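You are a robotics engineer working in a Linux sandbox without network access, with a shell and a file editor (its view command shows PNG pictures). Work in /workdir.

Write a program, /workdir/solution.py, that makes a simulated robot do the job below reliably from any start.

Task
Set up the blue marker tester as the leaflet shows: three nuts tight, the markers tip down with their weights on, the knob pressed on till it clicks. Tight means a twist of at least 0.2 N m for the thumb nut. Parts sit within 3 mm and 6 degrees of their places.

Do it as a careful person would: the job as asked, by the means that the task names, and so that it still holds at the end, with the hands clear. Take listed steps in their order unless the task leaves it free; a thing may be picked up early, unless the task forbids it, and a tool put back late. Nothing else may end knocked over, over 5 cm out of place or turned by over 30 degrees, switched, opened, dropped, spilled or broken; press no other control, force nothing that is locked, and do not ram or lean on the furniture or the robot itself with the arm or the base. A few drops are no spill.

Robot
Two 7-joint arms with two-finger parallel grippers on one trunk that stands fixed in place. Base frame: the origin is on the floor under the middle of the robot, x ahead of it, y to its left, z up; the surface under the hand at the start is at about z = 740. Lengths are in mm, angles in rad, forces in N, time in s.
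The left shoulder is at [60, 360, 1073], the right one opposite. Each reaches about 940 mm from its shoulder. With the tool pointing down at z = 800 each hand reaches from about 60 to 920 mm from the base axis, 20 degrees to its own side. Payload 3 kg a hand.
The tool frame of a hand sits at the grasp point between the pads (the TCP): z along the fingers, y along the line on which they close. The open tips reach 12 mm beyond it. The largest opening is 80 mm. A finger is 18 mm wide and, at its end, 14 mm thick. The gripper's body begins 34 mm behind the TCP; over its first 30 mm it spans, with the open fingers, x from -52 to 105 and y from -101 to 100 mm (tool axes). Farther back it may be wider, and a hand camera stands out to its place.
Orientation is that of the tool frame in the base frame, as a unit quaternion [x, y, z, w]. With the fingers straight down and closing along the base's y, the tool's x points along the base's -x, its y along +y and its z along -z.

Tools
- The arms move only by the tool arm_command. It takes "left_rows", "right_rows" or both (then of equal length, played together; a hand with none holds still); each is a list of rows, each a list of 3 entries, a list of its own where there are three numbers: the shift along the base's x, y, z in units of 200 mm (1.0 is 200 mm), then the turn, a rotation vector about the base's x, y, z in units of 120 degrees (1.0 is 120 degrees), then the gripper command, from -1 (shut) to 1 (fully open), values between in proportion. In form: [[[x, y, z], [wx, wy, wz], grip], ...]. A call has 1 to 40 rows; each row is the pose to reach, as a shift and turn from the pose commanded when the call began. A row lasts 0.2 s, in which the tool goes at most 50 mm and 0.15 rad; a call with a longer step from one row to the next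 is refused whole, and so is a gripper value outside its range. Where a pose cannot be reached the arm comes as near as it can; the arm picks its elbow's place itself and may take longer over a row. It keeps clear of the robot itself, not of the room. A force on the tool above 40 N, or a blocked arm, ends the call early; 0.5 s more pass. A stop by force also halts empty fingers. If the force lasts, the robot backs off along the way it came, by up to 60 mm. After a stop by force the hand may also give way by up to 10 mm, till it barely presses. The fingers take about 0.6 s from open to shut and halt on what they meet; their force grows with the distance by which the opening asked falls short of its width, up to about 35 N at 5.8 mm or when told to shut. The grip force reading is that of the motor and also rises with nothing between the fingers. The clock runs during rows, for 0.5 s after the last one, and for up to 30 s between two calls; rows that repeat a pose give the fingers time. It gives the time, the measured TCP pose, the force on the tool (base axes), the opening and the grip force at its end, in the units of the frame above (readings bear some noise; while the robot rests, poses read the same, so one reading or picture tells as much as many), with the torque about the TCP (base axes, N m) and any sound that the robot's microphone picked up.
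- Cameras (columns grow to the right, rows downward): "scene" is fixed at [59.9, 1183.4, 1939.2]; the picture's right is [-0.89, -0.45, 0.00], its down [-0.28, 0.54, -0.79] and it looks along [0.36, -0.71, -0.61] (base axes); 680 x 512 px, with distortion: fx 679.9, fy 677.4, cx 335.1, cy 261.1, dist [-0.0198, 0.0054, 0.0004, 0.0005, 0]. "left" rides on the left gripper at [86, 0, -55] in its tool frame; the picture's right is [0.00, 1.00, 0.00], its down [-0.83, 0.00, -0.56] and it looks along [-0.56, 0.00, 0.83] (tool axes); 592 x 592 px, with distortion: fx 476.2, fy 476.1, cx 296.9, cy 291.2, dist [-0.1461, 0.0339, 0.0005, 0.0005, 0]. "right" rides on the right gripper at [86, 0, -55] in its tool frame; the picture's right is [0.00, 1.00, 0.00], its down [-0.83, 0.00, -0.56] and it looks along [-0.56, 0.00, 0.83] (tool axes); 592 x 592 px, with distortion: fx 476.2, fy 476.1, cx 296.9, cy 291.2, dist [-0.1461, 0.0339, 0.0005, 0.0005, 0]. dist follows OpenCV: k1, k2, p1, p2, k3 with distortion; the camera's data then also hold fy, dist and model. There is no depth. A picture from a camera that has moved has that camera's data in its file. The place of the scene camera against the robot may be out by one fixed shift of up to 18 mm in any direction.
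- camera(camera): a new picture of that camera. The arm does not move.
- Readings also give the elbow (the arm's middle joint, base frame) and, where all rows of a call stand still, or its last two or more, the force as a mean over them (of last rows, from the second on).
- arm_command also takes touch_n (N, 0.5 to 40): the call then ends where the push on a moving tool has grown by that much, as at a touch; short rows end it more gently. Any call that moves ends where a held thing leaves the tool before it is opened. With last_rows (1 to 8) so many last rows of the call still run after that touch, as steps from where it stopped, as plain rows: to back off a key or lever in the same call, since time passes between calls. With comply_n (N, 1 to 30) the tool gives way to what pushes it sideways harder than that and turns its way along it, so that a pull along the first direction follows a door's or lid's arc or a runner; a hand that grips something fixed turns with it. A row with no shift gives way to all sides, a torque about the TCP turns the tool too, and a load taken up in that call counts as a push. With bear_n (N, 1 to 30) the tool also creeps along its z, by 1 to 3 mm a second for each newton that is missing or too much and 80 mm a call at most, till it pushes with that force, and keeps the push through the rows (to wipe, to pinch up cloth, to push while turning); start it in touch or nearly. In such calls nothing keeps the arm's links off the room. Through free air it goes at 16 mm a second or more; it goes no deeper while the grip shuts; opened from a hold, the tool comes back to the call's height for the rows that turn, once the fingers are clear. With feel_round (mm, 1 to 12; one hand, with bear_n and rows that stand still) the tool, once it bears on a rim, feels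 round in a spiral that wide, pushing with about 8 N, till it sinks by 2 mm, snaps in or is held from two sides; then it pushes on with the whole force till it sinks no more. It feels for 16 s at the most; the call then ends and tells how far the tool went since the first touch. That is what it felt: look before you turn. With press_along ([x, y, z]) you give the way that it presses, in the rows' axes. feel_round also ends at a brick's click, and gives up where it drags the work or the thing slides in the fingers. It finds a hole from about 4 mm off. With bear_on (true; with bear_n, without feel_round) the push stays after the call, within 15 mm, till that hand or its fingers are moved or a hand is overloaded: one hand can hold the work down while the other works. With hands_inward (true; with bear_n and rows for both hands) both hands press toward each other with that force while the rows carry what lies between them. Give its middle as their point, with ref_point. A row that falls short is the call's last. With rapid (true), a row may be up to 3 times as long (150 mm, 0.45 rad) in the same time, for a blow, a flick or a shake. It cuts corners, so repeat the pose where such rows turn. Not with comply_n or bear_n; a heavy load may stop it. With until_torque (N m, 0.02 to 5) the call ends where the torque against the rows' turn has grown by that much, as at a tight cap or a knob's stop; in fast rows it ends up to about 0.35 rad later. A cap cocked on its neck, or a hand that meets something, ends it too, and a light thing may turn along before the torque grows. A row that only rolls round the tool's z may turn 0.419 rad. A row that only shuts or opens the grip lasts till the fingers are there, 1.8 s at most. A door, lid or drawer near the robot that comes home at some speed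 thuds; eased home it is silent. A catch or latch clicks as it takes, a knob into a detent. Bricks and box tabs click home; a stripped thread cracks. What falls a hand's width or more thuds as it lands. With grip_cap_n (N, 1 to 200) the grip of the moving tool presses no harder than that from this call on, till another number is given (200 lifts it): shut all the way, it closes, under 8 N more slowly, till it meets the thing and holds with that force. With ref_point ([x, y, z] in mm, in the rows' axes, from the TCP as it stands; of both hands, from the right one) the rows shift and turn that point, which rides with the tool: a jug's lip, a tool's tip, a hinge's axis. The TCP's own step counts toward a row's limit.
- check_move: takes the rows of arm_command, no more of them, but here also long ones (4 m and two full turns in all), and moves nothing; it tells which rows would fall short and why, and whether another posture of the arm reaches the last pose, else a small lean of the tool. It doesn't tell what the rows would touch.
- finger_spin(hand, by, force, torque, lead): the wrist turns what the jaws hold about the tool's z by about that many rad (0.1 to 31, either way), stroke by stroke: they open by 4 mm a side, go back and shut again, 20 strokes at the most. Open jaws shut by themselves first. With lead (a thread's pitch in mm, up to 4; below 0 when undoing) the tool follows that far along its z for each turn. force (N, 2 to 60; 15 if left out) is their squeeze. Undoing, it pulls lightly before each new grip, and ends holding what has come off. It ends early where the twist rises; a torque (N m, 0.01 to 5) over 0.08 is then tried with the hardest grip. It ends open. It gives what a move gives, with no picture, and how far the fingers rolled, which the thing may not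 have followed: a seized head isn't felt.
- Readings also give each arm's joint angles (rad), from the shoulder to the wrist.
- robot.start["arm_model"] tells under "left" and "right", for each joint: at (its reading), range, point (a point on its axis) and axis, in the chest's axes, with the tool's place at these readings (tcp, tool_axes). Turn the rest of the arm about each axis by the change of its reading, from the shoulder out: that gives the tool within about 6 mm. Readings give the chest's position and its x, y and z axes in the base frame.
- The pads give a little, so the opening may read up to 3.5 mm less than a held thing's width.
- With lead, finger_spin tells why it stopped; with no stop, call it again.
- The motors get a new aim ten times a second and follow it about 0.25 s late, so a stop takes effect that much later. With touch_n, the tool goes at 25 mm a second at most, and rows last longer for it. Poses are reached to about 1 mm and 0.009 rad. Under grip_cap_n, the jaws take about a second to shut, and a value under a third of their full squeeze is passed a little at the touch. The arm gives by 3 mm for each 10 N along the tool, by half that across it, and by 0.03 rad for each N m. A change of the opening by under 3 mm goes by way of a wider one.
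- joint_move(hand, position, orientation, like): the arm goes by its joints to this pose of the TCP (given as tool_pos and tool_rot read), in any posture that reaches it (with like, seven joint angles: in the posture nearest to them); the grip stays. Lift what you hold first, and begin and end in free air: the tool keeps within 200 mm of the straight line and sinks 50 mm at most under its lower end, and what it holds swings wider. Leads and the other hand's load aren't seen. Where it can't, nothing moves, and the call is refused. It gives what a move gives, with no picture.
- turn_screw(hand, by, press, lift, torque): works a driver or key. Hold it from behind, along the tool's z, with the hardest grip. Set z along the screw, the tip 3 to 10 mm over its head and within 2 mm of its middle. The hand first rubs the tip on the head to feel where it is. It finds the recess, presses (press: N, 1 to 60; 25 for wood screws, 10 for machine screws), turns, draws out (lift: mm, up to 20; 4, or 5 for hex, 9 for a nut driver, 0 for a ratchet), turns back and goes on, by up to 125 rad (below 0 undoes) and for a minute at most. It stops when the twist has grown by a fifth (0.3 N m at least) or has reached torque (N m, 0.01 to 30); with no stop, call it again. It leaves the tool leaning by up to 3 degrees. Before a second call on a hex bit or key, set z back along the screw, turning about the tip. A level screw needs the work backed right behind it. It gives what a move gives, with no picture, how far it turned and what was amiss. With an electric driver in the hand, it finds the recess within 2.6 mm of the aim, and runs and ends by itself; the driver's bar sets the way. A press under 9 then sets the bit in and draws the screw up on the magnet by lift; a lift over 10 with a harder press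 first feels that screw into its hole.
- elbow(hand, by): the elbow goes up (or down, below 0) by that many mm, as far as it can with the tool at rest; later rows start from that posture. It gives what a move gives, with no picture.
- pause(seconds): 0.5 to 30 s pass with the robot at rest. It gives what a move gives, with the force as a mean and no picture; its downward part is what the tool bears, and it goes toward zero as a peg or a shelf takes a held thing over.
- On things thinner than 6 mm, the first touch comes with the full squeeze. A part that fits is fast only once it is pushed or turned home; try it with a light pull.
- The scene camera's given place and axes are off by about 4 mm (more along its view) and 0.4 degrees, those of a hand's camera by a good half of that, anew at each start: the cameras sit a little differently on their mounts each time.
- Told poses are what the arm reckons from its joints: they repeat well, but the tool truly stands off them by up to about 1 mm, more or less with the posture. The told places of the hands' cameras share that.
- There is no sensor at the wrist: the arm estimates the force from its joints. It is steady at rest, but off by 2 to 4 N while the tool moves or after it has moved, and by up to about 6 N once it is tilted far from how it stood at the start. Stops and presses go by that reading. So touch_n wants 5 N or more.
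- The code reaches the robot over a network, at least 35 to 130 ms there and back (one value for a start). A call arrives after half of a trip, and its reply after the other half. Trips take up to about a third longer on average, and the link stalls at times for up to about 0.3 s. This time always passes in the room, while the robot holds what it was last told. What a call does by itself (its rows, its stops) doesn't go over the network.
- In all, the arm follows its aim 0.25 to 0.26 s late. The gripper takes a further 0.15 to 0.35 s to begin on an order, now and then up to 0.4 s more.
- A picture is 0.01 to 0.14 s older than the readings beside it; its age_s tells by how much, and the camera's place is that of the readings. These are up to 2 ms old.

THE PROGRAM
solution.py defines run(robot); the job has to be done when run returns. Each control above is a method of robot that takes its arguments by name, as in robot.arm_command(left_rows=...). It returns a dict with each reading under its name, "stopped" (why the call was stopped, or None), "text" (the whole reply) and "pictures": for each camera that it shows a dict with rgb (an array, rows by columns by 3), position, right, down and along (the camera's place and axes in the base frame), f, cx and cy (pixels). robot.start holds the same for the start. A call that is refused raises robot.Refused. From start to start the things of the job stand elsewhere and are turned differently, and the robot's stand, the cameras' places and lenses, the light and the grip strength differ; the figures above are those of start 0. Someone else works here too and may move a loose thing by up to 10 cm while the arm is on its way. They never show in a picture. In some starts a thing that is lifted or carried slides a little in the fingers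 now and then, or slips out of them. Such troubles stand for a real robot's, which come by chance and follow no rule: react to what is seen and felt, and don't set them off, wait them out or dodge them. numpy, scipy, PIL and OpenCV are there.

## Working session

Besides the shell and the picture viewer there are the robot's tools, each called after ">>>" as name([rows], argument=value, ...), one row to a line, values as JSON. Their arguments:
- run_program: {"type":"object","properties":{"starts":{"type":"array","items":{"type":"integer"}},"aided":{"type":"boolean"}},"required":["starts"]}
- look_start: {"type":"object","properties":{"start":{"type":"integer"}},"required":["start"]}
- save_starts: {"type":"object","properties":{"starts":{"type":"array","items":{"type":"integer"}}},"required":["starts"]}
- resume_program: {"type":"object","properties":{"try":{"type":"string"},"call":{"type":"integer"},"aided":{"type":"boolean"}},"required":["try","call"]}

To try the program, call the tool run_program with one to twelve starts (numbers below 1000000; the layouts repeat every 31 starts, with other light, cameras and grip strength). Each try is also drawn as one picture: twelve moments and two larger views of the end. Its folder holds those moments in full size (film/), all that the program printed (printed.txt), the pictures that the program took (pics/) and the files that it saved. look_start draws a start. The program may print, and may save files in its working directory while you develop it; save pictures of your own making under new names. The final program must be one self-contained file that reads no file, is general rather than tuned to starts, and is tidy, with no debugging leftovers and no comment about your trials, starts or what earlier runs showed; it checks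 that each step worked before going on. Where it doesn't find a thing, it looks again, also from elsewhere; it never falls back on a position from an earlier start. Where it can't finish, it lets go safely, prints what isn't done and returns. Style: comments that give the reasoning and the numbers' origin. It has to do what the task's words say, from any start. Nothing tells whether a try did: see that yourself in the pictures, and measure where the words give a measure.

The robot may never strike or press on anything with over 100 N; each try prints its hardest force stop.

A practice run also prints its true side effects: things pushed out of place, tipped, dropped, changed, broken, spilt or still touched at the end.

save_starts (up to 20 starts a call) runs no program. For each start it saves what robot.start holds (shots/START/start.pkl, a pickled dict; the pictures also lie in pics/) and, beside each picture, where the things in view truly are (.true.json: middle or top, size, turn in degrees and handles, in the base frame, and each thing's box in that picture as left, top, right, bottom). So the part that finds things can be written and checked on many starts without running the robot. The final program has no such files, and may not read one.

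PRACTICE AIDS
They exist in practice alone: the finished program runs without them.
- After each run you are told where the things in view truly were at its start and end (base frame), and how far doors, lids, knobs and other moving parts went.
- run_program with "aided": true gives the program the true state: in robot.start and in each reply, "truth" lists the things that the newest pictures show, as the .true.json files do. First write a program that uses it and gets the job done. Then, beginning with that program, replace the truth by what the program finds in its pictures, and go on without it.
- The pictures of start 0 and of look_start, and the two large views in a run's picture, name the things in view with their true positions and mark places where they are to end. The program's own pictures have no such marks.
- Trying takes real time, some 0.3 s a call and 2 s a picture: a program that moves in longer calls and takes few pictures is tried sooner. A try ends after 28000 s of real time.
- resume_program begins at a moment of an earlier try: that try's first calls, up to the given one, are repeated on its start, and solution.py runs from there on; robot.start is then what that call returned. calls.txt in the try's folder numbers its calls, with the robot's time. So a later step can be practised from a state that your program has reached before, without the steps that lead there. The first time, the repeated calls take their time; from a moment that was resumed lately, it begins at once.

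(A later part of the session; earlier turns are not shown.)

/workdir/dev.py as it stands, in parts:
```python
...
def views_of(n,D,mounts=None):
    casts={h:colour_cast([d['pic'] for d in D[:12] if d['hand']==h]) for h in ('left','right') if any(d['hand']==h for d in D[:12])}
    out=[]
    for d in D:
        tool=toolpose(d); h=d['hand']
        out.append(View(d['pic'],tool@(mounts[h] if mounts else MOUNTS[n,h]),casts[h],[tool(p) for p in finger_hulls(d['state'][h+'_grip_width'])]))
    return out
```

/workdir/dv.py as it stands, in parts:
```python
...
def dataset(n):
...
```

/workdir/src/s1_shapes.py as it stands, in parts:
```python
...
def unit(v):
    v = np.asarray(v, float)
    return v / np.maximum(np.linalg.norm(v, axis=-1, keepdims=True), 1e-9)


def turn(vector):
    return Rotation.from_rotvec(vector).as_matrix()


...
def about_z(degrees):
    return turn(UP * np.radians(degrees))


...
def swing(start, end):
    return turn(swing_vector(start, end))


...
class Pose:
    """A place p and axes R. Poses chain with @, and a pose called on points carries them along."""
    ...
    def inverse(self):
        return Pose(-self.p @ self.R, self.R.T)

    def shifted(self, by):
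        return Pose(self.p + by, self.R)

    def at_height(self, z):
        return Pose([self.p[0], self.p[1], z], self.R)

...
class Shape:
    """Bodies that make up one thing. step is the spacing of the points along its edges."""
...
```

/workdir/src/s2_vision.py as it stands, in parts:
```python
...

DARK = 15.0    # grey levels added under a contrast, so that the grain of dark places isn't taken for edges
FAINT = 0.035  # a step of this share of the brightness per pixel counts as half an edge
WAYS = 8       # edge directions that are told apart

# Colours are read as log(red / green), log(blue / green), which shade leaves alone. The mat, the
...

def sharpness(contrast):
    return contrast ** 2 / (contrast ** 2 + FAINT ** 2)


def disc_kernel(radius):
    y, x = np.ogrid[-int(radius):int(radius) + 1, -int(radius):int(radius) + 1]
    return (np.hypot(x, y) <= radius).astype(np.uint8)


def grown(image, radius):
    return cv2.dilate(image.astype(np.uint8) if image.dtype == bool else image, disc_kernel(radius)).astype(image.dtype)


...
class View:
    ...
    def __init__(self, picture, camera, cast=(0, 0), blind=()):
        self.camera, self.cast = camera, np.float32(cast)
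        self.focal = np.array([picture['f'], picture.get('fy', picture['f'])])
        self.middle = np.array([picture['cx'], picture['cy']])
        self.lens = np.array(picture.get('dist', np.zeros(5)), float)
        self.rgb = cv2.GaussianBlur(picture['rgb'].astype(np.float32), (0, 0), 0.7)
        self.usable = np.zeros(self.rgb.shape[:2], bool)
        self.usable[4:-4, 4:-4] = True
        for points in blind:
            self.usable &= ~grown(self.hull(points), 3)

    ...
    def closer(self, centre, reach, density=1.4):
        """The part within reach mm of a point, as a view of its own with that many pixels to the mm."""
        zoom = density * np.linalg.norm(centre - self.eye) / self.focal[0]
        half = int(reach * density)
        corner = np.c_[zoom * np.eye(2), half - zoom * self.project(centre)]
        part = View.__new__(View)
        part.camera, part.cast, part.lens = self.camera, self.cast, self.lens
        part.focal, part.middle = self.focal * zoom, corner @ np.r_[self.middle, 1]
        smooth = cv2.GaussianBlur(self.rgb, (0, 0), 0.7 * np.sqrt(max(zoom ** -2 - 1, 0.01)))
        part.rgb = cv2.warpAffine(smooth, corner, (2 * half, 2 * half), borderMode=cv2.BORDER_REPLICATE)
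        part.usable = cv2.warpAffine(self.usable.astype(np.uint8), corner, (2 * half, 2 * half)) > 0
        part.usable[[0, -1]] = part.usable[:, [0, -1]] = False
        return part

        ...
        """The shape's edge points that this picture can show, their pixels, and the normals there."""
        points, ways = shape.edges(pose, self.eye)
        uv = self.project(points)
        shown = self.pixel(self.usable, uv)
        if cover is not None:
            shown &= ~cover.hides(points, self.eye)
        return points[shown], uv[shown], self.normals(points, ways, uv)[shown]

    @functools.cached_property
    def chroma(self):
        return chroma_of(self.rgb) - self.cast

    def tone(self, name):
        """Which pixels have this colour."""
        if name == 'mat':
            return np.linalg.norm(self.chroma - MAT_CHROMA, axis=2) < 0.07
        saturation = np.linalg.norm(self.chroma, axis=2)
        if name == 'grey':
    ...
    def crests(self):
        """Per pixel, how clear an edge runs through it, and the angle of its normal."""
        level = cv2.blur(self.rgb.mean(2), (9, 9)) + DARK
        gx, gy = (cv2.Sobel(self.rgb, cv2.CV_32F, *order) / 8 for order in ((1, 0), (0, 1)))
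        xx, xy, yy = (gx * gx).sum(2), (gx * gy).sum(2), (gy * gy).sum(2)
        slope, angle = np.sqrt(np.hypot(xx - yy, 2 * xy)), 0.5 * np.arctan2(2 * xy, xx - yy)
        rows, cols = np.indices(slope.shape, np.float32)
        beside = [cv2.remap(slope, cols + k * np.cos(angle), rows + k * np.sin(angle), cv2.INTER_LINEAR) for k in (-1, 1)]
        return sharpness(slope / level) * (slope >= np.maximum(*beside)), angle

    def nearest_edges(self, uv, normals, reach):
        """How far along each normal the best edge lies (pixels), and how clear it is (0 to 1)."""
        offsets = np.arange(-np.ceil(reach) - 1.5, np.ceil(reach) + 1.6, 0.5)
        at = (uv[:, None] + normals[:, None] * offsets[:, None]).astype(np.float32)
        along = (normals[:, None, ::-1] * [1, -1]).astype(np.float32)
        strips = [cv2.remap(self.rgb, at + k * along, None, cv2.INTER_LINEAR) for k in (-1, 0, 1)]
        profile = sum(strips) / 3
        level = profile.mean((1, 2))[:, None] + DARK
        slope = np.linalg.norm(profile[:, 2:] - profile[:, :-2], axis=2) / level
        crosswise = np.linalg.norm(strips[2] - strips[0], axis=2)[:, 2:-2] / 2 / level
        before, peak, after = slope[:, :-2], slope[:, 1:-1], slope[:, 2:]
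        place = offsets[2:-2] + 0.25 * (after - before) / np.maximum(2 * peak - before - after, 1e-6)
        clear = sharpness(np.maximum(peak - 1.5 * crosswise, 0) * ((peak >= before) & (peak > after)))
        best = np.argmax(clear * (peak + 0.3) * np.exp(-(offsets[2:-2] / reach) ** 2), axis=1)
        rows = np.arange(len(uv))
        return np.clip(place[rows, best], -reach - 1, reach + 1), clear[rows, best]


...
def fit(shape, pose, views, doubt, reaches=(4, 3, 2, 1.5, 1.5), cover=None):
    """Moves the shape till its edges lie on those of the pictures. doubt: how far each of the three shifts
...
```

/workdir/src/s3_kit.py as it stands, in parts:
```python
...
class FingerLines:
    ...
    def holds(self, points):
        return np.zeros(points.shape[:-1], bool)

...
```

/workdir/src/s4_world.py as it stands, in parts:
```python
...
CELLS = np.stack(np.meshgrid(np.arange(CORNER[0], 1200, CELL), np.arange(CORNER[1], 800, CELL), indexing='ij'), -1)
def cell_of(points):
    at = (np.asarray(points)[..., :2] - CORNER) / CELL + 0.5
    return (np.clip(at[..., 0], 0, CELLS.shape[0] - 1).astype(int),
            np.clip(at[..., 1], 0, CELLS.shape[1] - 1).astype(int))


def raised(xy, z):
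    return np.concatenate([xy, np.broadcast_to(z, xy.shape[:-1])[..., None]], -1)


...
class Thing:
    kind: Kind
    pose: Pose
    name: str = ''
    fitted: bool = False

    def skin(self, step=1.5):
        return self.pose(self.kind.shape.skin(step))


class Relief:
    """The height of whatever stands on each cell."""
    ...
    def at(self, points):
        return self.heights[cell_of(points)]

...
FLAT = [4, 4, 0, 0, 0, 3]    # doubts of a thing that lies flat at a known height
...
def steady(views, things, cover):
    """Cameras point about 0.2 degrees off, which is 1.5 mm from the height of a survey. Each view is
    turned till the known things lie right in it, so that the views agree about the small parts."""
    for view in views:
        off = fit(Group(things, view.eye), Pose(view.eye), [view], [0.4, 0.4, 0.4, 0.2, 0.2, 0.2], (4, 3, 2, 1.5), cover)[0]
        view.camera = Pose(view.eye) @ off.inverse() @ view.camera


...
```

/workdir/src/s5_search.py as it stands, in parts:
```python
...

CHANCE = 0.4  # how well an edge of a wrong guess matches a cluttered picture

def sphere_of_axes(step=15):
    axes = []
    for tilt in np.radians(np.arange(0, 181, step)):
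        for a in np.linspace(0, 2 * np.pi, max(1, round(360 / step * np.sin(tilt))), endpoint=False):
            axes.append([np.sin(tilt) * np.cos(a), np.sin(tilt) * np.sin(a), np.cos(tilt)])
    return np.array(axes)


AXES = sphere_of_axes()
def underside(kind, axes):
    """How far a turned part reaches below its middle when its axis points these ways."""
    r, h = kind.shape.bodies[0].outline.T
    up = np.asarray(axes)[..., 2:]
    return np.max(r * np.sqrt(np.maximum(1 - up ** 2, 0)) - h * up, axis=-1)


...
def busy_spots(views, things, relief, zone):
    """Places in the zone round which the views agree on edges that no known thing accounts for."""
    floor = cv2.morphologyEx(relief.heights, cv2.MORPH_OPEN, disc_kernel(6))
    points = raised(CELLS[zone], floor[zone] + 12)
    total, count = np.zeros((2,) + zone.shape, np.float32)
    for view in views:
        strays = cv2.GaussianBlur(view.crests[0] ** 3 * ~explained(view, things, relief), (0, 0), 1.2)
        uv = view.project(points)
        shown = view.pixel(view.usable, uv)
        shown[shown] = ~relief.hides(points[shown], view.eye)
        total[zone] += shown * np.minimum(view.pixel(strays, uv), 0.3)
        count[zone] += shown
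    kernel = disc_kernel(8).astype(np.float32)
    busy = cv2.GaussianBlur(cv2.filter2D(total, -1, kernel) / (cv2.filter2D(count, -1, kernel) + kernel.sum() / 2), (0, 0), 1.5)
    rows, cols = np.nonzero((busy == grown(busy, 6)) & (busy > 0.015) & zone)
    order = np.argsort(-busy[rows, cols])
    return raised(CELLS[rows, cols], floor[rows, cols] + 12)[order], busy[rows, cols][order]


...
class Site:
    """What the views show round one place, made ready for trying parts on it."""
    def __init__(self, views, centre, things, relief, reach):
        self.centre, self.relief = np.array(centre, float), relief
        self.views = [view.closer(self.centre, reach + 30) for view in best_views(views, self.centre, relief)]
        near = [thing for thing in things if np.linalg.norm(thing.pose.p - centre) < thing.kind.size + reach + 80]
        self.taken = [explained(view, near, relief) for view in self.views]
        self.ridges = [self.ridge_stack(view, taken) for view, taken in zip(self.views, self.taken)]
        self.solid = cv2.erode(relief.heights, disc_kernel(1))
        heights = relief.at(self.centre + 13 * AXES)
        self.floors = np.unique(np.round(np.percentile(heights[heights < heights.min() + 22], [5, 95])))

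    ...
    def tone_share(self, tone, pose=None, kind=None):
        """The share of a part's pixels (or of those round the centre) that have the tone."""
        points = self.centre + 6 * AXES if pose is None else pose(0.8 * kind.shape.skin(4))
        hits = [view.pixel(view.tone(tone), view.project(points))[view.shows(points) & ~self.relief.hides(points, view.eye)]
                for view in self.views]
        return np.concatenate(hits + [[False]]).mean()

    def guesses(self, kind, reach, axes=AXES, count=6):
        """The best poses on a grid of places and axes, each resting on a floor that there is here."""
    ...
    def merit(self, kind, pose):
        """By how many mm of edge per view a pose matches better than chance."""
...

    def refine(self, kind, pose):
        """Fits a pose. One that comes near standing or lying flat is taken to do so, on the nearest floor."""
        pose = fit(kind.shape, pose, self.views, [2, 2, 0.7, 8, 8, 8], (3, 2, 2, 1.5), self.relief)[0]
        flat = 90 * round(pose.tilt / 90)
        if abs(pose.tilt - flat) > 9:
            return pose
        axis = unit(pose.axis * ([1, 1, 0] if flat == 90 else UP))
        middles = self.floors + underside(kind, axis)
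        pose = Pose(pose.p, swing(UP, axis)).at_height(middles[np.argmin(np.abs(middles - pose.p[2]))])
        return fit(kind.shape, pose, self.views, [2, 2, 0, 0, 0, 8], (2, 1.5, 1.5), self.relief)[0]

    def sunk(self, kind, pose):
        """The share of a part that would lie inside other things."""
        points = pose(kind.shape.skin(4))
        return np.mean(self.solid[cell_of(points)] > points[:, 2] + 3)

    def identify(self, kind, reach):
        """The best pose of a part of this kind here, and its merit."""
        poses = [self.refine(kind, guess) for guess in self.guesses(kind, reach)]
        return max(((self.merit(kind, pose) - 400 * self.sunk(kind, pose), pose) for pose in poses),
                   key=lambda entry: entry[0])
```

View /workdir/v/a.png

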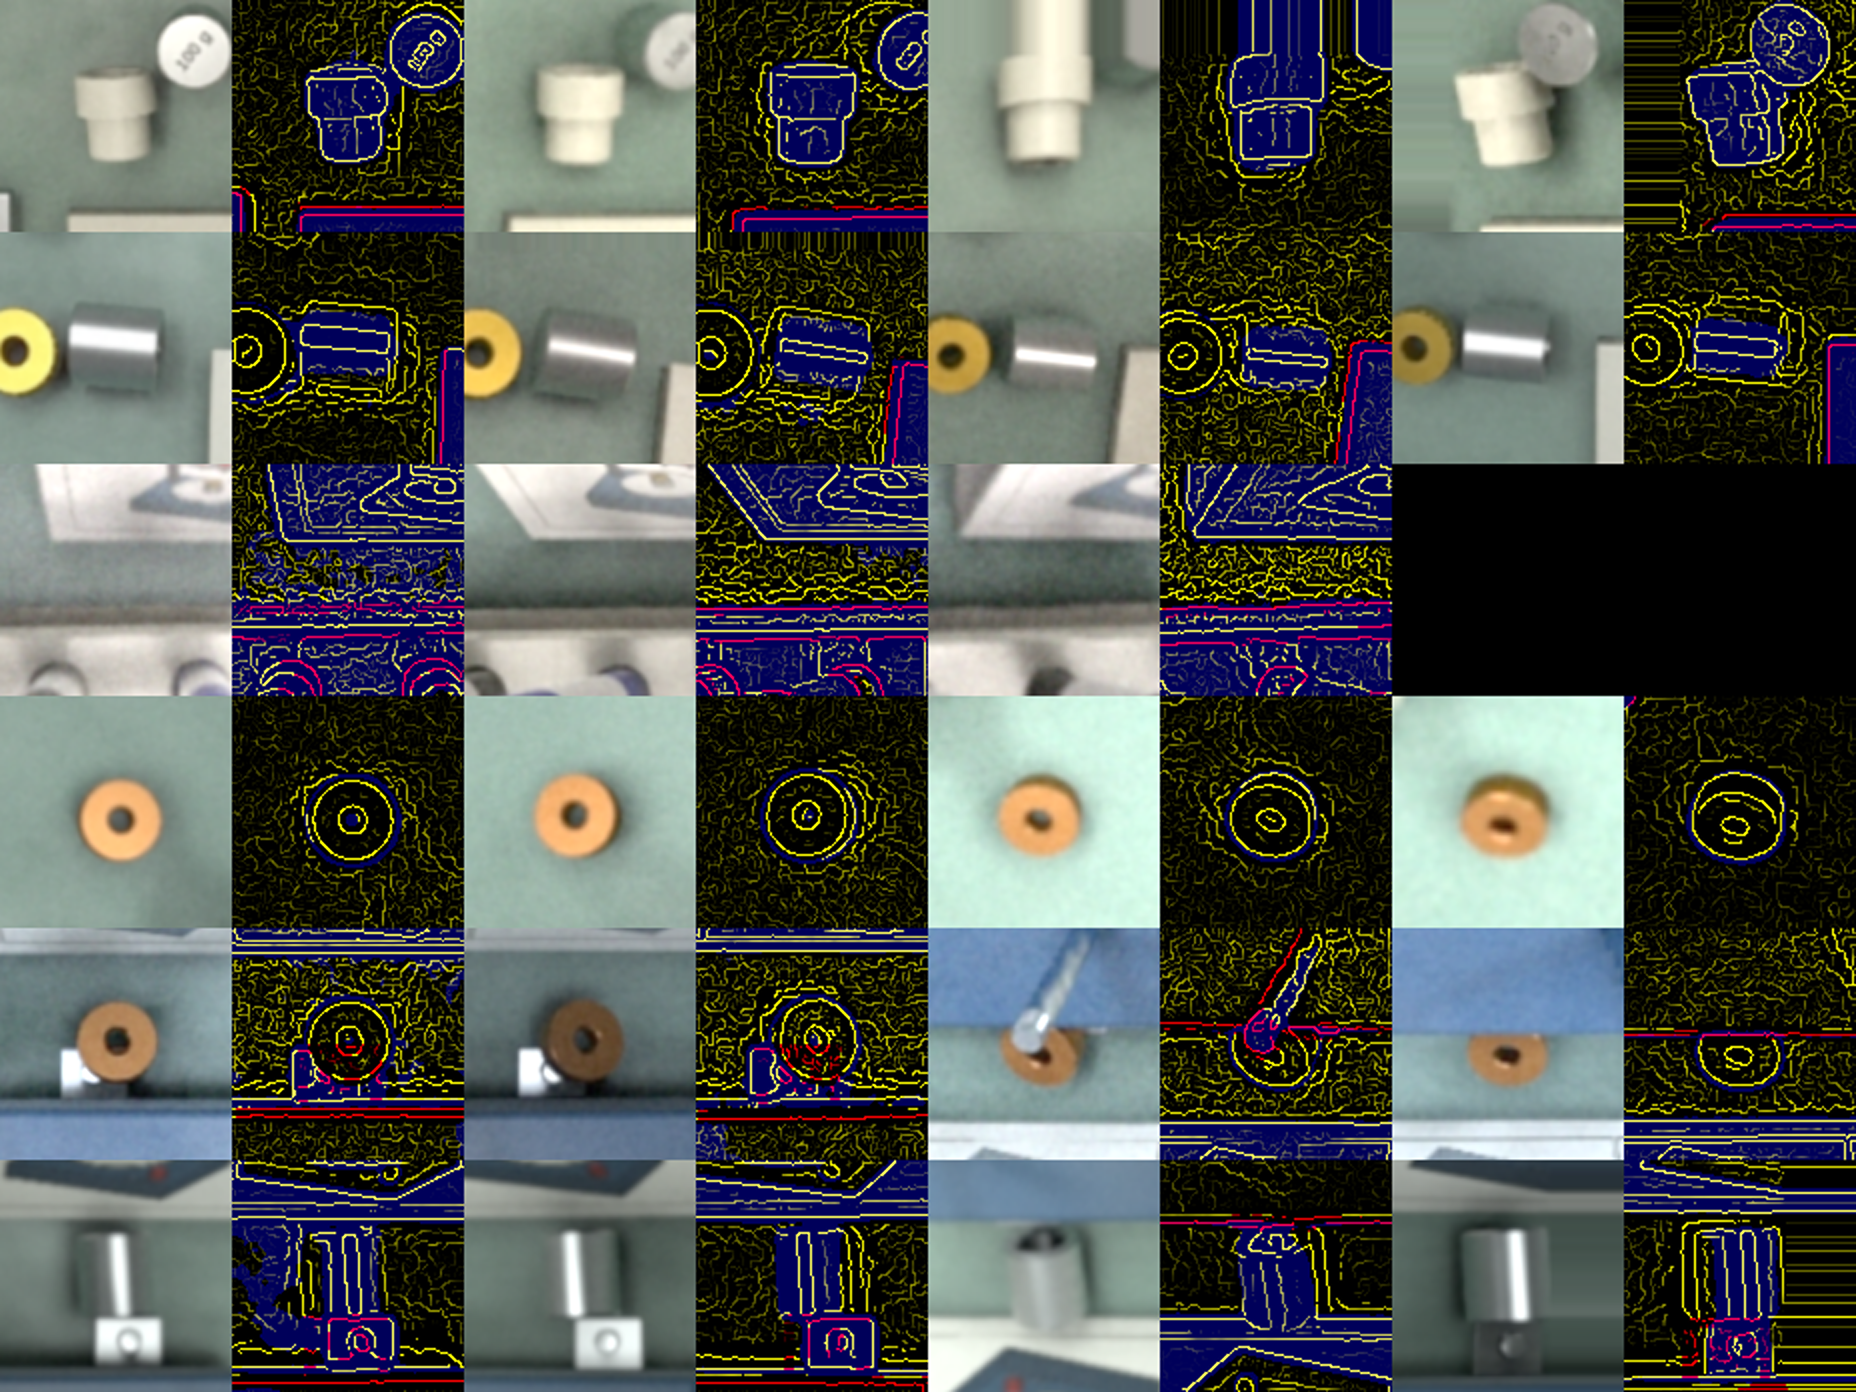

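```bash
cd /workdir; python - <<'E'
s=open('src/s2_vision.py').read()
s=s.replace('''DARK = 15.0    # grey levels added under a contrast, so that the grain of dark places isn't taken for edges
FAINT = 0.035  # a step of this share of the brightness per pixel counts as half an edge
WAYS = 8       # edge directions that are told apart
''','''FAINT = 0.028  # a step of this share of the brightness per pixel counts as half an edge
GRAINY = 2.5   # as does one of this many times the picture's median slope, which is its grain
WAYS = 8       # edge directions that are told apart
''')
s=s.replace('''def sharpness(contrast):
    return contrast ** 2 / (contrast ** 2 + FAINT ** 2)


''','')
s=s.replace('''        self.usable = np.zeros(self.rgb.shape[:2], bool)
        self.usable[4''','''        self.grain = np.median(np.linalg.norm(self.rgb[::3, 2:] - self.rgb[::3, :-2], axis=2)) / 2
        self.usable = np.zeros(self.rgb.shape[:2], bool)
        self.usable[4''')
s=s.replace("        part.focal, part.middle =","        part.grain = self.grain * min(zoom, 1 / zoom)\n        part.focal, part.middle =")
s=s.replace('''    @functools.cached_property
    def crests(self):''','''    def sharpness(self, slope, level):
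        return slope ** 2 / (slope ** 2 + (FAINT * (level + 15)) ** 2 + (GRAINY * self.grain) ** 2)

    @functools.cached_property
    def crests(self):''')
s=s.replace("cv2.blur(self.rgb.mean(2), (9, 9)) + DARK","cv2.blur(self.rgb.mean(2), (9, 9))")
s=s.replace("return sharpness(slope / level) *","return self.sharpness(slope, level) *")
s=s.replace("profile.mean((1, 2))[:, None] + DARK","profile.mean((1, 2))[:, None]")
s=s.replace("profile[:, :-2], axis=2) / level","profile[:, :-2], axis=2)").replace("[:, 2:-2] / 2 / level","[:, 2:-2] / 2")
s=s.replace("clear = sharpness(np.maximum(peak - 1.5 * crosswise, 0) * ((peak >= before) & (peak > after)))","clear = self.sharpness(np.maximum(peak - 1.5 * crosswise, 0), level) * ((peak >= before) & (peak > after))")
s=s.replace("clear * (peak + 0.3) *","clear * (peak / (level + 15) + 0.3) *")
open('src/s2_vision.py','w').write(s)

s=open('src/s5_search.py').read()
s=s.replace("CHANCE = 0.4","CHANCE = 0.33")
a=s.index("    def refine(self"); b=s.index("    def sunk(")
s=s[:a]+'''    def variants(self, kind, guess):
        """The fit of a guess, and the same standing or lying flat on the nearest floor if it comes near that."""
        pose = fit(kind.shape, guess, self.views, [2, 2, 0.7, 8, 8, 8], (3, 2, 2, 1.5), self.relief)[0]
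        yield pose
        flat = 90 * round(pose.tilt / 90)
        if abs(pose.tilt - flat) < 24:
            axis = unit(pose.axis * ([1, 1, 0] if flat == 90 else UP))
            middles = self.floors + underside(kind, axis)
            pose = Pose(pose.p, swing(UP, axis)).at_height(middles[np.argmin(np.abs(middles - pose.p[2]))])
            yield fit(kind.shape, pose, self.views, [2, 2, 0, 0, 0, 8], (4, 3, 2, 1.5), self.relief)[0]

'''+s[b:]
a=s.index("    def identify(self")
s=s[:a]+'''    def worth(self, kind, pose):
        """The merit of a pose, less what speaks against it: lying inside things, or leaning on nothing."""
        points = pose(kind.shape.skin(4))
        sunk = np.mean(self.solid[cell_of(points)] > points[:, 2] + 3)
        leaning = abs(pose.tilt - 90 * round(pose.tilt / 90)) > 0.1
        propped = np.any((self.props[cell_of(points)] > np.maximum(points[:, 2], self.floors[0] + 5) - 3))
        return self.merit(kind, pose) - 400 * sunk - leaning * (8 if propped else 25)

    def identify(self, kind, reach):
        """The best pose of a part of this kind here, and its worth, to which the right colour adds up to 40."""
        poses = [pose for guess in self.guesses(kind, reach) for pose in self.variants(kind, guess)]
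        worth, pose = max(((self.worth(kind, pose), pose) for pose in poses), key=lambda entry: entry[0])
        return worth + 80 * (min(self.tone_share(kind.tone, pose, kind), 0.7) - 0.2), pose


SURE, LIKELY = 55, 20  # worths at which a part is taken at once, and for want of a better one


def find_parts(views, known, ground, wanted, zone):
    """Looks for a part of each kind in the list. Those that are sure go first, since what they
    explain brings their neighbours out."""
    wanted, found, tried = list(wanted), [], {}
    while wanted:
        things = known + found
        relief = Relief(ground, things)
        offers = []
        for spot in busy_spots(views, things, relief, zone)[:len(wanted) + 14]:
            key = tuple(spot), sum(np.linalg.norm(thing.pose.p - spot) < 55 for thing in found)
            if key not in tried:
                site = Site(views, spot, things, relief, 12)
                tried[key] = [(*site.identify(kind, 12), kind) for kind in dict.fromkeys(wanted)
                              if site.views and site.tone_share(kind.tone) > 0.1]
            offers += tried[key]
        fresh = []
        for worth, pose, kind in sorted(offers, key=lambda offer: -offer[0]):
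            gaps = [np.linalg.norm(thing.pose.p - pose.p) for thing in found + fresh]
            if kind in wanted and min(gaps, default=99) > 17 and worth > (SURE if fresh else LIKELY):
                fresh.append(Thing(kind, pose, worth))
                wanted.remove(kind)
        if not fresh:
            break
        found += fresh
    return found
'''
a=s.index("    def sunk("); b=s.index("    def worth(")
s=s[:a]+s[b:]
s=s.replace("        self.solid = cv2.erode(relief.heights, disc_kernel(1))","        self.solid, self.props = cv2.erode(relief.heights, disc_kernel(1)), grown(relief.heights, 2)")
s=s.replace('''    order = np.argsort(-busy[rows, cols])
    return raised(CELLS[rows, cols], floor[rows, cols] + 12)[order], busy[rows, cols][order]''','''    spots = raised(CELLS[rows, cols], floor[rows, cols] + 12)[np.argsort(-busy[rows, cols])]
    return spots[np.mean(relief.at(spots[:, None] + 12 * AXES) > spots[:, None, 2], axis=1) < 0.4]''')
s=s.replace("    floor = cv2.morphologyEx(relief.heights, cv2.MORPH_OPEN, disc_kernel(6))","    floor = cv2.morphologyEx(relief.heights, cv2.MORPH_OPEN, disc_kernel(8))")
open('src/s5_search.py','w').write(s)
s=open('src/s4_world.py').read()
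s=s.replace("    name: str = ''\n    fitted","    worth: float = 99  # how sure it is that this is one\n    fitted")
open('src/s4_world.py','w').write(s)
E
cat > /tmp/e.py <<'E'
import sys; sys.path.insert(0,'/workdir')
from dev import *
NAMES={'thrust ring':'ring','thumb nut':'nut','guide bush':'bush','load weight':'weight','speed knob':'knob'}
BIG=pickle.load(open('/workdir/big.pkl','rb'))
def one(n):
    D,th,T=dataset(n); V=views_of(n,D[:12]); t0=time.time()
    things=[Thing(globals()[k.upper()],Pose(p,R)) for k,p,R in BIG[n][0]]; g=BIG[n][1]
    rel=Relief(g,things); zone=~grown(g>TABLE,5)
    steady(V,things[:4],rel)
    for t in things[:4]: t.pose,s=fit(t.kind.shape,t.pose,V,FLAT,cover=rel)
    got=find_parts(V,things,g,[k for k in SMALL_KINDS for _ in range(k.count)],zone); dt=time.time()-t0
    extra=find_parts(V,things+got,g,SMALL_KINDS,zone)
    s=''; th=[x for x in th if x['name'] in NAMES]
    for x in th:
        m=[t for t in got if t.kind.name==NAMES[x['name']] and np.linalg.norm(t.pose.p-x['centre'])<4]
        if not m: s+=f" MISS {x['name']} {x['centre']} T{x['tilt']:.0f}"
        else:
            t=m[0].pose.tilt
            if m[0].kind is RING: t=min(t,180-t)
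            if abs(t-x['tilt'])>7: s+=f" TILT {m[0].kind.name} {x['tilt']:.0f}->{t:.0f}"
    f=lambda t:f'{t.kind.name} {t.pose.p.round()} T{t.pose.tilt:.0f} w{t.worth:.0f}'
    for t in got:
        if not any(np.linalg.norm(t.pose.p-x['centre'])<4 for x in th) and (t.pose.tilt>1 or t.kind not in(NUT,KNOB) or t.pose.p[0]>T[0]+60): s+=' ?'+f(t)
    print(n,len(got),f'{dt:.0f}s worst',f(min(got,key=lambda t:t.worth)),'| extra',[f(t) for t in extra],s,flush=True)
    return [(t.kind.name,t.pose.p,t.pose.R) for t in things+got],g
if __name__=='__main__':
    from multiprocessing import Pool
    cv2.setNumThreads(1)
    ns=list(map(int,sys.argv[1:])) or range(31)
    r=Pool(2).map(one,ns,1)
    if len(ns)==31: pickle.dump(r,open('/workdir/worlds.pkl','wb'))
E
export OMP_NUM_THREADS=1; time python /tmp/e.py
```

```text
1 11 19s worst weight [ 513. -167.  764.] T0 w74 | extra [] 
0 11 23s worst weight [876. 275. 754.] T0 w53 | extra ['weight [ 575. -354.  763.] T84 w40', 'bush [ 534. -352.  764.] T96 w38'] 
2 11 17s worst weight [512. -12. 754.] T0 w96 | extra [] 
3 11 19s worst weight [584. 174. 764.] T0 w73 | extra ['bush [810.  91. 764.] T90 w38', 'weight [811.  57. 763.] T91 w24'] 
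4 11 17s worst weight [486.  51. 754.] T0 w85 | extra [] 
5 11 18s worst weight [640. -15. 764.] T0 w81 | extra [] 
6 11 21s worst weight [722.  38. 758.] T31 w50 | extra [] 
7 11 19s worst weight [859. 187. 754.] T0 w79 | extra []  ?knob [ 762. -260.  749.] T0 w133
8 11 19s worst weight [831. 206. 754.] T0 w80 | extra [] 
9 11 19s worst bush [ 536. -286.  754.] T90 w80 | extra [] 
10 11 17s worst weight [844. 205. 754.] T0 w71 | extra [] 
11 11 19s worst weight [799. 194. 754.] T0 w58 | extra [] 
12 11 19s worst weight [845.  75. 754.] T0 w74 | extra [] 
13 11 21s worst weight [549.  67. 764.] T0 w84 | extra []  ?knob [ 805. -253.  749.] T0 w104
14 11 19s worst weight [877. 121. 754.] T0 w70 | extra [] 
15 11 22s worst ring [803.  70. 748.] T13 w23 | extra [] 
16 11 19s worst weight [ 591. -181.  753.] T90 w69 | extra [] 
17 11 19s worst weight [703. -13. 760.] T21 w76 | extra [] 
18 11 19s worst weight [856. 111. 763.] T91 w68 | extra ['weight [ 539. -134.  754.] T0 w67']  MISS load weight [539.0, -134.0, 754.0] T0 ?weight [856. 111. 763.] T91 w68
19 11 20s worst weight [847. -22. 754.] T0 w77 | extra [] 
20 11 20s worst weight [ 562. -131.  753.] T90 w70 | extra [] 
21 11 20s worst weight [ 800. -213.  753.] T90 w61 | extra [] 
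22 11 21s worst weight [647.  -3. 753.] T90 w77 | extra [] 
23 11 19s worst weight [558. 117. 754.] T0 w86 | extra [] 
24 11 20s worst weight [510. 160. 753.] T90 w51 | extra [] 
25 11 25s worst weight [ 863. -303.  753.] T89 w31 | extra [] 
26 11 21s worst nut [ 584. -195.  753.] T57 w61 | extra ['weight [795. -23. 761.] T90 w26']  ?nut [ 584. -195.  753.] T57 w61
27 11 19s worst weight [909. 186. 754.] T0 w72 | extra []  ?nut [815. 223. 747.] T0 w118
28 11 18s worst weight [777. 240. 754.] T0 w89 | extra [] 
29 11 21s worst weight [ 507. -100.  754.] T0 w71 | extra [] 
30 11 27s worst weight [539. -69. 753.] T90 w42 | extra ['weight [772.   2. 811.] T90 w22']  ?knob [ 771. -324.  749.] T0 w69
real	8m46.921s
user	16m45.860s
sys	0m10.935s
```

```bash
cd /workdir; python - <<'E'
s=open('src/s5_search.py').read()
s=s.replace('''        """The merit of a pose, less what speaks against it: lying inside things, or leaning on nothing."""''','''        """The merit of a pose, less what speaks against it: being inside things, or resting on nothing."""''')
a=s.index("        leaning = abs("); b=s.index("    def identify(")
s=s[:a]+'''        if abs(pose.tilt - 90 * round(pose.tilt / 90)) > 0.1:
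            propped = np.any(self.props[cell_of(points)] > np.maximum(points[:, 2], self.floors[0] + 5) - 3)
            doubt = 8 if propped else 25
        else:
            doubt = 0 if self.bearing[cell_of(pose.p)] > points[:, 2].min() - 3 else 50
        return self.merit(kind, pose) - 400 * sunk - doubt

'''+s[b:]
s=s.replace("        heights = relief.at(self.centre","        self.bearing = cv2.morphologyEx(self.props, cv2.MORPH_CLOSE, np.ones((13, 13), np.uint8))\n        heights = relief.at(self.centre")
open('src/s5_search.py','w').write(s)
E
cat > src/s6_plan.py <<'E'


# ---------------------------------------------------------------- where a hand can be

SIDES = {'left': 1, 'right': -1}
DOWN = np.diag([-1.0, 1.0, -1.0])  # the tool's axes with the fingers straight down
# From the arm's model: the wrist's centre lies 207 mm behind the grasp point and 88 mm toward the
# shoulder. Upper arm and forearm together span 719 mm; 4 mm are kept in hand.
WRIST_BACK, WRIST_ASIDE, UPPER_ARM, FOREARM, SPAN = 207, 88, 327, 393, 715
ROLL_FREEDOM = 138  # degrees to either side of the last joint's middle; it has 164

# The hand's bulk in the tool frame: palm, body, sensor box, camera with its stalk, wrist link and handle.
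HAND = Shape(Box((-20, -102, -62), (20, 102, -35)), Box((-31, -102, -110), (31, 102, -62)),
             Box((-52, -17, -82), (-28, 17, -46)), Box((78, -15, -84), (112, 15, -53)),
             Box((30, -10, -105), (85, 10, -72)), pin(45, -200, -110), Box((-22, -90, -155), (22, -25, -115)))


@functools.cache
def fingers(shut, wide):
    """The room that the fingers sweep between two openings."""
    sections = (9, 0.5, 14, -8, 12), (10, 2, 21, -17, -8), (11, 2, 28, -35, -17)
    return Shape(*(Box((-x, min(ys), back), (x, max(ys), front)) for x, inner, outer, back, front in sections
                   for ys in np.outer([1, -1], [shut / 2 + inner, wide / 2 + outer])))


def shoulder(side):
    return np.array([60.0, 360.0 * SIDES[side], 1073.0])


def wrist_centres(side, ps, Rs):
    z = Rs[..., 2]
    back = ps - WRIST_BACK * z
    toward = shoulder(side) - back
    return back, back + WRIST_ASIDE * unit(toward - (toward * z).sum(-1, keepdims=True) * z)


def stretch(side, ps, Rs):
    return np.linalg.norm(wrist_centres(side, ps, Rs)[1] - shoulder(side), axis=-1)


def lean_and_roll(side, ps, Rs):
    """Splits the tool's turn into its lean from straight down (a level rotation vector), its yaw, and that
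    yaw less the one at which the last joint stands in the middle of its range."""
    z = Rs[..., 2]
    lean = unit(np.cross(-UP, z)) * np.arccos(np.clip(-z[..., 2:], -1, 1))
    level = turn(-lean) @ Rs @ DOWN
    out = ps - shoulder(side)
    middle = np.arctan2(out[..., 1], out[..., 0]) - SIDES[side] * np.pi / 4
    roll = (np.arctan2(level[..., 1, 0], level[..., 0, 0]) - middle + np.pi) % (2 * np.pi) - np.pi
    return lean, middle + roll, roll


BALL = 60 * sphere_of_axes(18)
BALL = BALL[BALL[:, 2] < 1]


def arm_points(side, ps, Rs):
    """Points on the underside of wrist and forearm. The arm picks its elbow itself, so only half of the
    elbow's possible rise is counted on. The forearm bulges toward the robot's middle."""
    back, wrist = wrist_centres(side, ps, Rs)
    home = shoulder(side) - wrist
    span = np.linalg.norm(home, axis=-1, keepdims=True)
    rise = 0.5 * np.arccos(np.clip((FOREARM ** 2 + span ** 2 - UPPER_ARM ** 2) / (2 * FOREARM * span), -1, 1))
    forearm = unit(unit(home) + UP * np.tan(rise))
    inward = unit(np.cross(UP, home)) * SIDES[side]
    centres = np.stack([back - 12 * Rs[..., 2], wrist, wrist + 70 * inward, wrist + 70 * inward + 80 * forearm,
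                        wrist + 90 * forearm, wrist + 180 * forearm], 1)
    return (centres[:, :, None] + BALL).reshape(len(ps), -1, 3)


class Room:
    """The relief, grown sideways by about 1, 3, 6 and 12 mm, to tell how freely a hand can be somewhere."""
    PRICES = np.array([np.inf, 9, 3, 1, 0])  # for clearing none, one ... all of them

    def __init__(self, relief):
        self.layers = np.stack([grown(relief.heights, radius) for radius in (0, 1, 2.5, 5.5)], -1)

    def sinking(self, side, ps, Rs, shut, wide, load=None):
        """Per pose and layer: how deep the hand is in it. The finger tips keep 1.5 mm over what is below
        them, the rest 4 mm."""
        groups = [(fingers(shut, wide).skin(4.6), 1.5), (HAND.skin(11), 4)] + ([] if load is None else [(load, 0)])
        clouds = [(points @ Rs.transpose(0, 2, 1) + ps[:, None], gap) for points, gap in groups]
        return np.max([(self.layers[cell_of(cloud)] - cloud[..., 2:]).max(1) + gap
                       for cloud, gap in clouds + [(arm_points(side, ps, Rs), 4)]], axis=0)

    def prices(self, side, ps, Rs, shut, wide, rise=45):
        """What speaks against each of these tool poses; infinite where the hand can't be there or rise from there."""
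        lean, _, roll = lean_and_roll(side, ps, Rs)
        lean, roll = np.degrees(np.linalg.norm(lean, axis=1)), np.degrees(np.abs(roll))
        span = np.maximum(stretch(side, ps, Rs), stretch(side, ps + rise * UP, Rs))
        price = (lean / 22) ** 2 + (roll / 110) ** 4 + (np.maximum(span - 700, 0) / 15) ** 2
        able = (span < SPAN) & (roll < ROLL_FREEDOM) & (lean < 56)
        price[~able] = np.inf
        if able.any():
            sinking = self.sinking(side, ps[able], Rs[able], shut, wide)
            if np.abs(Rs[able, 2, 1]).max() > 0.05:
                sinking = np.maximum(sinking, self.sinking(side, ps[able] + 18 * approach(Rs[able]), Rs[able], shut, wide))
            price[able] += self.PRICES[(sinking <= 0).sum(1)] + 6 * np.abs(Rs[able, 2, 1])
        return price


def approach(Rs):
    """The steepest way out of a grasp that keeps the part between the open fingers."""
    closing = Rs[..., 1]
    return unit(UP - closing * closing[..., 2:])


# ---------------------------------------------------------------- grasps

@dataclass(eq=False)
class Grasp:
    tool: Pose    # in the part's frame, before the turn about the part's axis
    pitch: float  # degrees between the fingers and the part's axis
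    price: float


@functools.cache
def grasps(kind):
    """Ways to pinch a part across its axis, the surest first: those in which the pads cover much of it."""
    low, high = kind.zone
    heights = np.arange(max(low, high - 27), high + 2.6, 2.0 if high - low < 20 else 3.0)
    pitches = [0] + [sign * a for a in (3, 6, 10, 15, 20, 25, 31, 37, 42, 47, 53, 60, 133, 138, 145) for sign in (1, -1)]
    offsets = (0, -20, 20) if kind is BAR else (0,)
    axis = np.outer(np.arange(low + 0.25, high, 0.5), UP)
    found = []
    for pitch, height, depth, offset in itertools.product(pitches, heights, (0, 5, 10), offsets):
        R = turn([0, np.radians(pitch), 0]) @ DOWN
        tool = Pose(np.array([offset, 0, height]) - depth * R[:, 2], R)
        # The pads reach from -9 to 9 across the fingers and from -7.5 to 10 along them.
        x, _, z = tool.inverse()(axis + [offset, 0, 0]).T
        covered = 0.5 * np.count_nonzero((np.abs(x) < 8.5) & (z > -7.5) & (z < 10))
        inside = tool.inverse()(kind.shape.skin(4) @ about_z(0 if kind.turned else 90).T)
        bumps = HAND.holds(inside - 3 * UP).any() or fingers(kind.width + 2, kind.width + 14).holds(inside - 1.5 * UP).any()
        if covered >= 4.5 and not bumps and (depth == 0 or abs(pitch) > 12):
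            found.append(Grasp(tool, pitch, 6 * (1 - min(covered / min(high - low, 15), 1)) ** 1.5
                               + (pitch / 30) ** 2 * (abs(pitch) < 90) + depth / 12 + abs(offset) / 10))
    return sorted(found, key=lambda grasp: grasp.price)


def round_about(kind, pose, tool):
    """The tool poses that hold a part this way, from all the sides from which it is alike."""
    angles = np.arange(0, 360, 7.5) if kind.turned else np.array([90.0, 270.0])
    frames = pose.R @ turn(np.outer(np.radians(angles), UP))
    return frames @ tool.p + pose.p, frames @ tool.R


def cheapest(room, side, ps, Rs, shut, wides, **options):
    """The best of some tool poses: its price, the pose, and the widest opening that has room there."""
    best = np.inf, None, None
    for extra, wide in enumerate(wides):
        if best[0] > 2 * extra + 3:
            prices = room.prices(side, ps, Rs, shut, wide, **options) + 2 * extra
            i = np.argmin(prices)
            if prices[i] < best[0]:
                best = prices[i], Pose(ps[i], Rs[i]), wide
    return best


@dataclass
class Plan:
    price: float
    side: str
    grasp: Grasp
    part: Pose     # the pose of the part that the grasp refers to
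    pick: Pose
    opening: float
    rest: Pose     # where the part is set down
    place: Pose


def ends_of(thing):
    """The poses that a thing can be taken to have: one that is alike at both ends has two."""
    poses = [thing.pose] + [thing.pose @ Pose(R=DOWN)] * thing.kind.two_ended
    return [pose for pose in poses if not thing.kind.two_ended or pose.tilt < 115]


def plan_move(room, thing, rests, sides=tuple(SIDES), wanted=lambda side, grasp: True):
    """The best way to take a thing and set it down. rests gives, for a grasp, the poses in which the
    part may be set down, each with a price."""
    kind, best = thing.kind, None
    for grasp, side, part in itertools.product(grasps(kind), sides, ends_of(thing)):
        if best and grasp.price >= best.price - 0.3:
            break
        choices = rests(grasp)
        if not choices or not wanted(side, grasp):
            continue
        picking, pick, opening = cheapest(room, side, *round_about(kind, part, grasp.tool), kind.width,
                                          (kind.width + 14, kind.width + 7))
        for extra, rest, ps, Rs in choices:
            price = grasp.price + picking + extra
            if price < (best.price if best else np.inf):
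                placing, place, _ = cheapest(room, side, ps, Rs, kind.width, (kind.width + 9,), rise=45 - kind.bottom / 2)
                if price + placing < (best.price if best else np.inf):
                    best = Plan(price + placing, side, grasp, part, pick, opening, rest, place)
    return best


def seated_at(kind, goal):
    """For plan_move: the part is to be fitted at the goal."""
    return lambda grasp: [(0, goal, *round_about(kind, goal, grasp.tool))] * (abs(grasp.pitch) <= kind.lean)


def standing_at(kind, spot):
    """For plan_move: the part is to stand on the table. Let go within 15 degrees of that, it rocks upright.
    One that is upside down is first laid on its side."""
    def rests(grasp):
        choices = []
        for slant in (0, 8, 15):
            tilt = np.sign(grasp.pitch) * (slant if abs(grasp.pitch) < 90 else 90 + slant)
            R = turn([0, np.radians(-tilt), 0])
            for drop in (0, 3) if abs(grasp.pitch) > 30 or slant == 0 else ():
                rest = Pose([*spot, TABLE + drop + (underside(kind, R[:, 2]) if kind.turned else -kind.bottom)], R)
                frames = turn(np.outer(np.radians(np.arange(0, 360, 15)), UP)) @ R
                choices.append((slant / 4 + drop + 30 * (abs(tilt) > 45), rest, frames @ grasp.tool.p + rest.p, frames @ grasp.tool.R))
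        return choices
    return rests


def free_spot(relief, kind, near):
    """A bare place that both hands reach, clear of other things and not far from near."""
    clear = cv2.distanceTransform((relief.heights < TABLE + 1).astype(np.uint8), cv2.DIST_L2, 5) * CELL - kind.size
    tall = cv2.distanceTransform((relief.heights < TABLE + 42).astype(np.uint8), cv2.DIST_L2, 5) * CELL
    farthest = np.max([np.linalg.norm(CELLS - shoulder(side)[:2], axis=-1) for side in SIDES], axis=0)
    worth = np.minimum(clear, 38) + 0.2 * np.minimum(tall, 140) - 0.02 * np.linalg.norm(CELLS - near[:2], axis=-1)
    worth[(farthest > 760) | (CELLS[..., 0] < 440)] = -np.inf
    return CELLS[np.unravel_index(np.argmax(worth), worth.shape)]
E
cat > /tmp/h.py <<'E'
import sys; sys.path.insert(0,'/workdir')
from dev import *
W=pickle.load(open('/workdir/worlds.pkl','rb'))
STEPS=[(KNOB,SHAFT,9),(RING,SPINDLE,5),(DISC,SPINDLE,20),(NUT,SPINDLE,45),(PILLAR,STUDS[0],35),(PILLAR,STUDS[1],35),(BAR,(42,0),75),(NUT,STUDS[0],95),(NUT,STUDS[1],95)]+[(BUSH,g,79) for g in GUIDES]+[(MARKER,g,82) for g in GUIDES]+[(WEIGHT,g,148) for g in GUIDES]
def world(n):
    things=[Thing(globals()[k.upper()],Pose(p,R)) for k,p,R in W[n][0]]
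    if n==18:
        t=[t for t in things if t.kind is WEIGHT and t.pose.tilt>80][0]; t.pose=Pose([539,-134,754])
    return things,W[n][1]
def one(n):
    things,g=world(n); T=things[0].pose; s=f'{n}:'; t0=time.time()
    mk=[t for t in things if t.kind is MARKER]; mk=[mk[1],mk[0],mk[2]]
    for kind,at,z in STEPS:
        goal=T@Pose([*at,z]); best=[]
        cands=[mk.pop(0)] if kind is MARKER else [t for t in things if t.kind is kind and not t.fitted]
        for t in cands:
            rel=Relief(g,[o for o in things if o is not t]); room=Room(rel)
            p=plan_move(room,t,seated_at(kind,goal))
            if p and p.price<14: best.append((p.price,'',p,t)); continue
            q=plan_move(room,t,standing_at(kind,free_spot(rel,kind,t.pose.p))) if kind is not MARKER else None
            if p and (not q or p.price<q.price+8): best.append((p.price,'',p,t))
            else: best.append((q.price+8,'R',q,t) if q else (999,'X',None,t))
        pr,how,p,t=min(best,key=lambda b:b[0])
        if how=='X': s+=f' [X {kind.name} {t.pose.p.round()} T{t.pose.tilt:.0f}]'
        elif how or pr>9: s+=f' {how}{kind.name}:{p.side[0]}{p.grasp.pitch}/{p.price:.0f}'
        t.pose=goal.shifted(-8*UP*(kind is NUT)); t.fitted=True
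    print(s,f'{time.time()-t0:.0f}s',flush=True)
if __name__=='__main__':
    for k in (KNOB,RING,DISC,NUT,PILLAR,BAR,BUSH,MARKER,WEIGHT):
        t=time.time(); G=grasps(k); print(k.name,len(G),[(g.pitch,g.tool.p[2].round(1),round(g.price,1)) for g in G[:3]],f'{time.time()-t:.1f}')
    print(len(HAND.skin(11)),len(fingers(26,40).skin(4.6)),len(BALL))
    from multiprocessing import Pool
    cv2.setNumThreads(1)
    Pool(2).map(one,list(map(int,sys.argv[1:])) or range(31),1)
E
export OMP_NUM_THREADS=1; time python /tmp/h.py 0 1 2 3
```

```text
knob 558 [(0, np.float64(1.0), np.float64(0.0)), (0, np.float64(3.0), np.float64(0.0)), (0, np.float64(5.0), np.float64(0.0))] 0.1
ring 455 [(0, np.float64(-1.0), np.float64(0.0)), (0, np.float64(1.0), np.float64(0.0)), (0, np.float64(3.0), np.float64(0.0))] 0.1
disc 126 [(0, np.float64(8.0), np.float64(0.3)), (0, np.float64(10.0), np.float64(0.9)), (3, np.float64(10.0), np.float64(0.9))] 0.6
nut 479 [(0, np.float64(0.5), np.float64(0.0)), (0, np.float64(2.5), np.float64(0.0)), (0, np.float64(4.5), np.float64(0.0))] 0.1
pillar 666 [(0, np.float64(8.0), 0.0), (0, np.float64(11.0), 0.0), (0, np.float64(14.0), 0.0)] 0.2
bar 705 [(0, np.float64(-1.0), np.float64(0.0)), (0, np.float64(1.0), np.float64(0.0)), (0, np.float64(3.0), np.float64(0.0))] 0.9
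bush 611 [(0, np.float64(9.0), np.float64(0.0)), (0, np.float64(11.0), np.float64(0.0)), (133, np.float64(5.0), np.float64(0.0))] 0.2
marker 577 [(0, np.float64(38.0), 0.0), (0, np.float64(41.0), 0.0), (0, np.float64(44.0), 0.0)] 0.2
weight 742 [(0, np.float64(-5.0), 0.0), (0, np.float64(-2.0), 0.0), (0, np.float64(1.0), 0.0)] 0.2
1532 848 74
0: Rring:l-37/11 [X bar [ 536. -362.  745.] T0] bush:l-25/10 weight:l-25/12 68s
1: [X ring [401. -67. 745.] T0] [X bar [ 524. -189.  745.] T0] Rnut:l-20/8 Rbush:l-133/42 109s
2: [X ring [ 597. -194.  745.] T180] [X bar [ 458. -334.  745.] T0] 64s
3: [X ring [848. 253. 745.] T180] [X bar [ 567. -105.  745.] T0] Rnut:r-37/7 Rbush:l-42/12 Rbush:l60/16 117s
real	3m48.836s
user	5m49.503s
sys	0m0.393s
```

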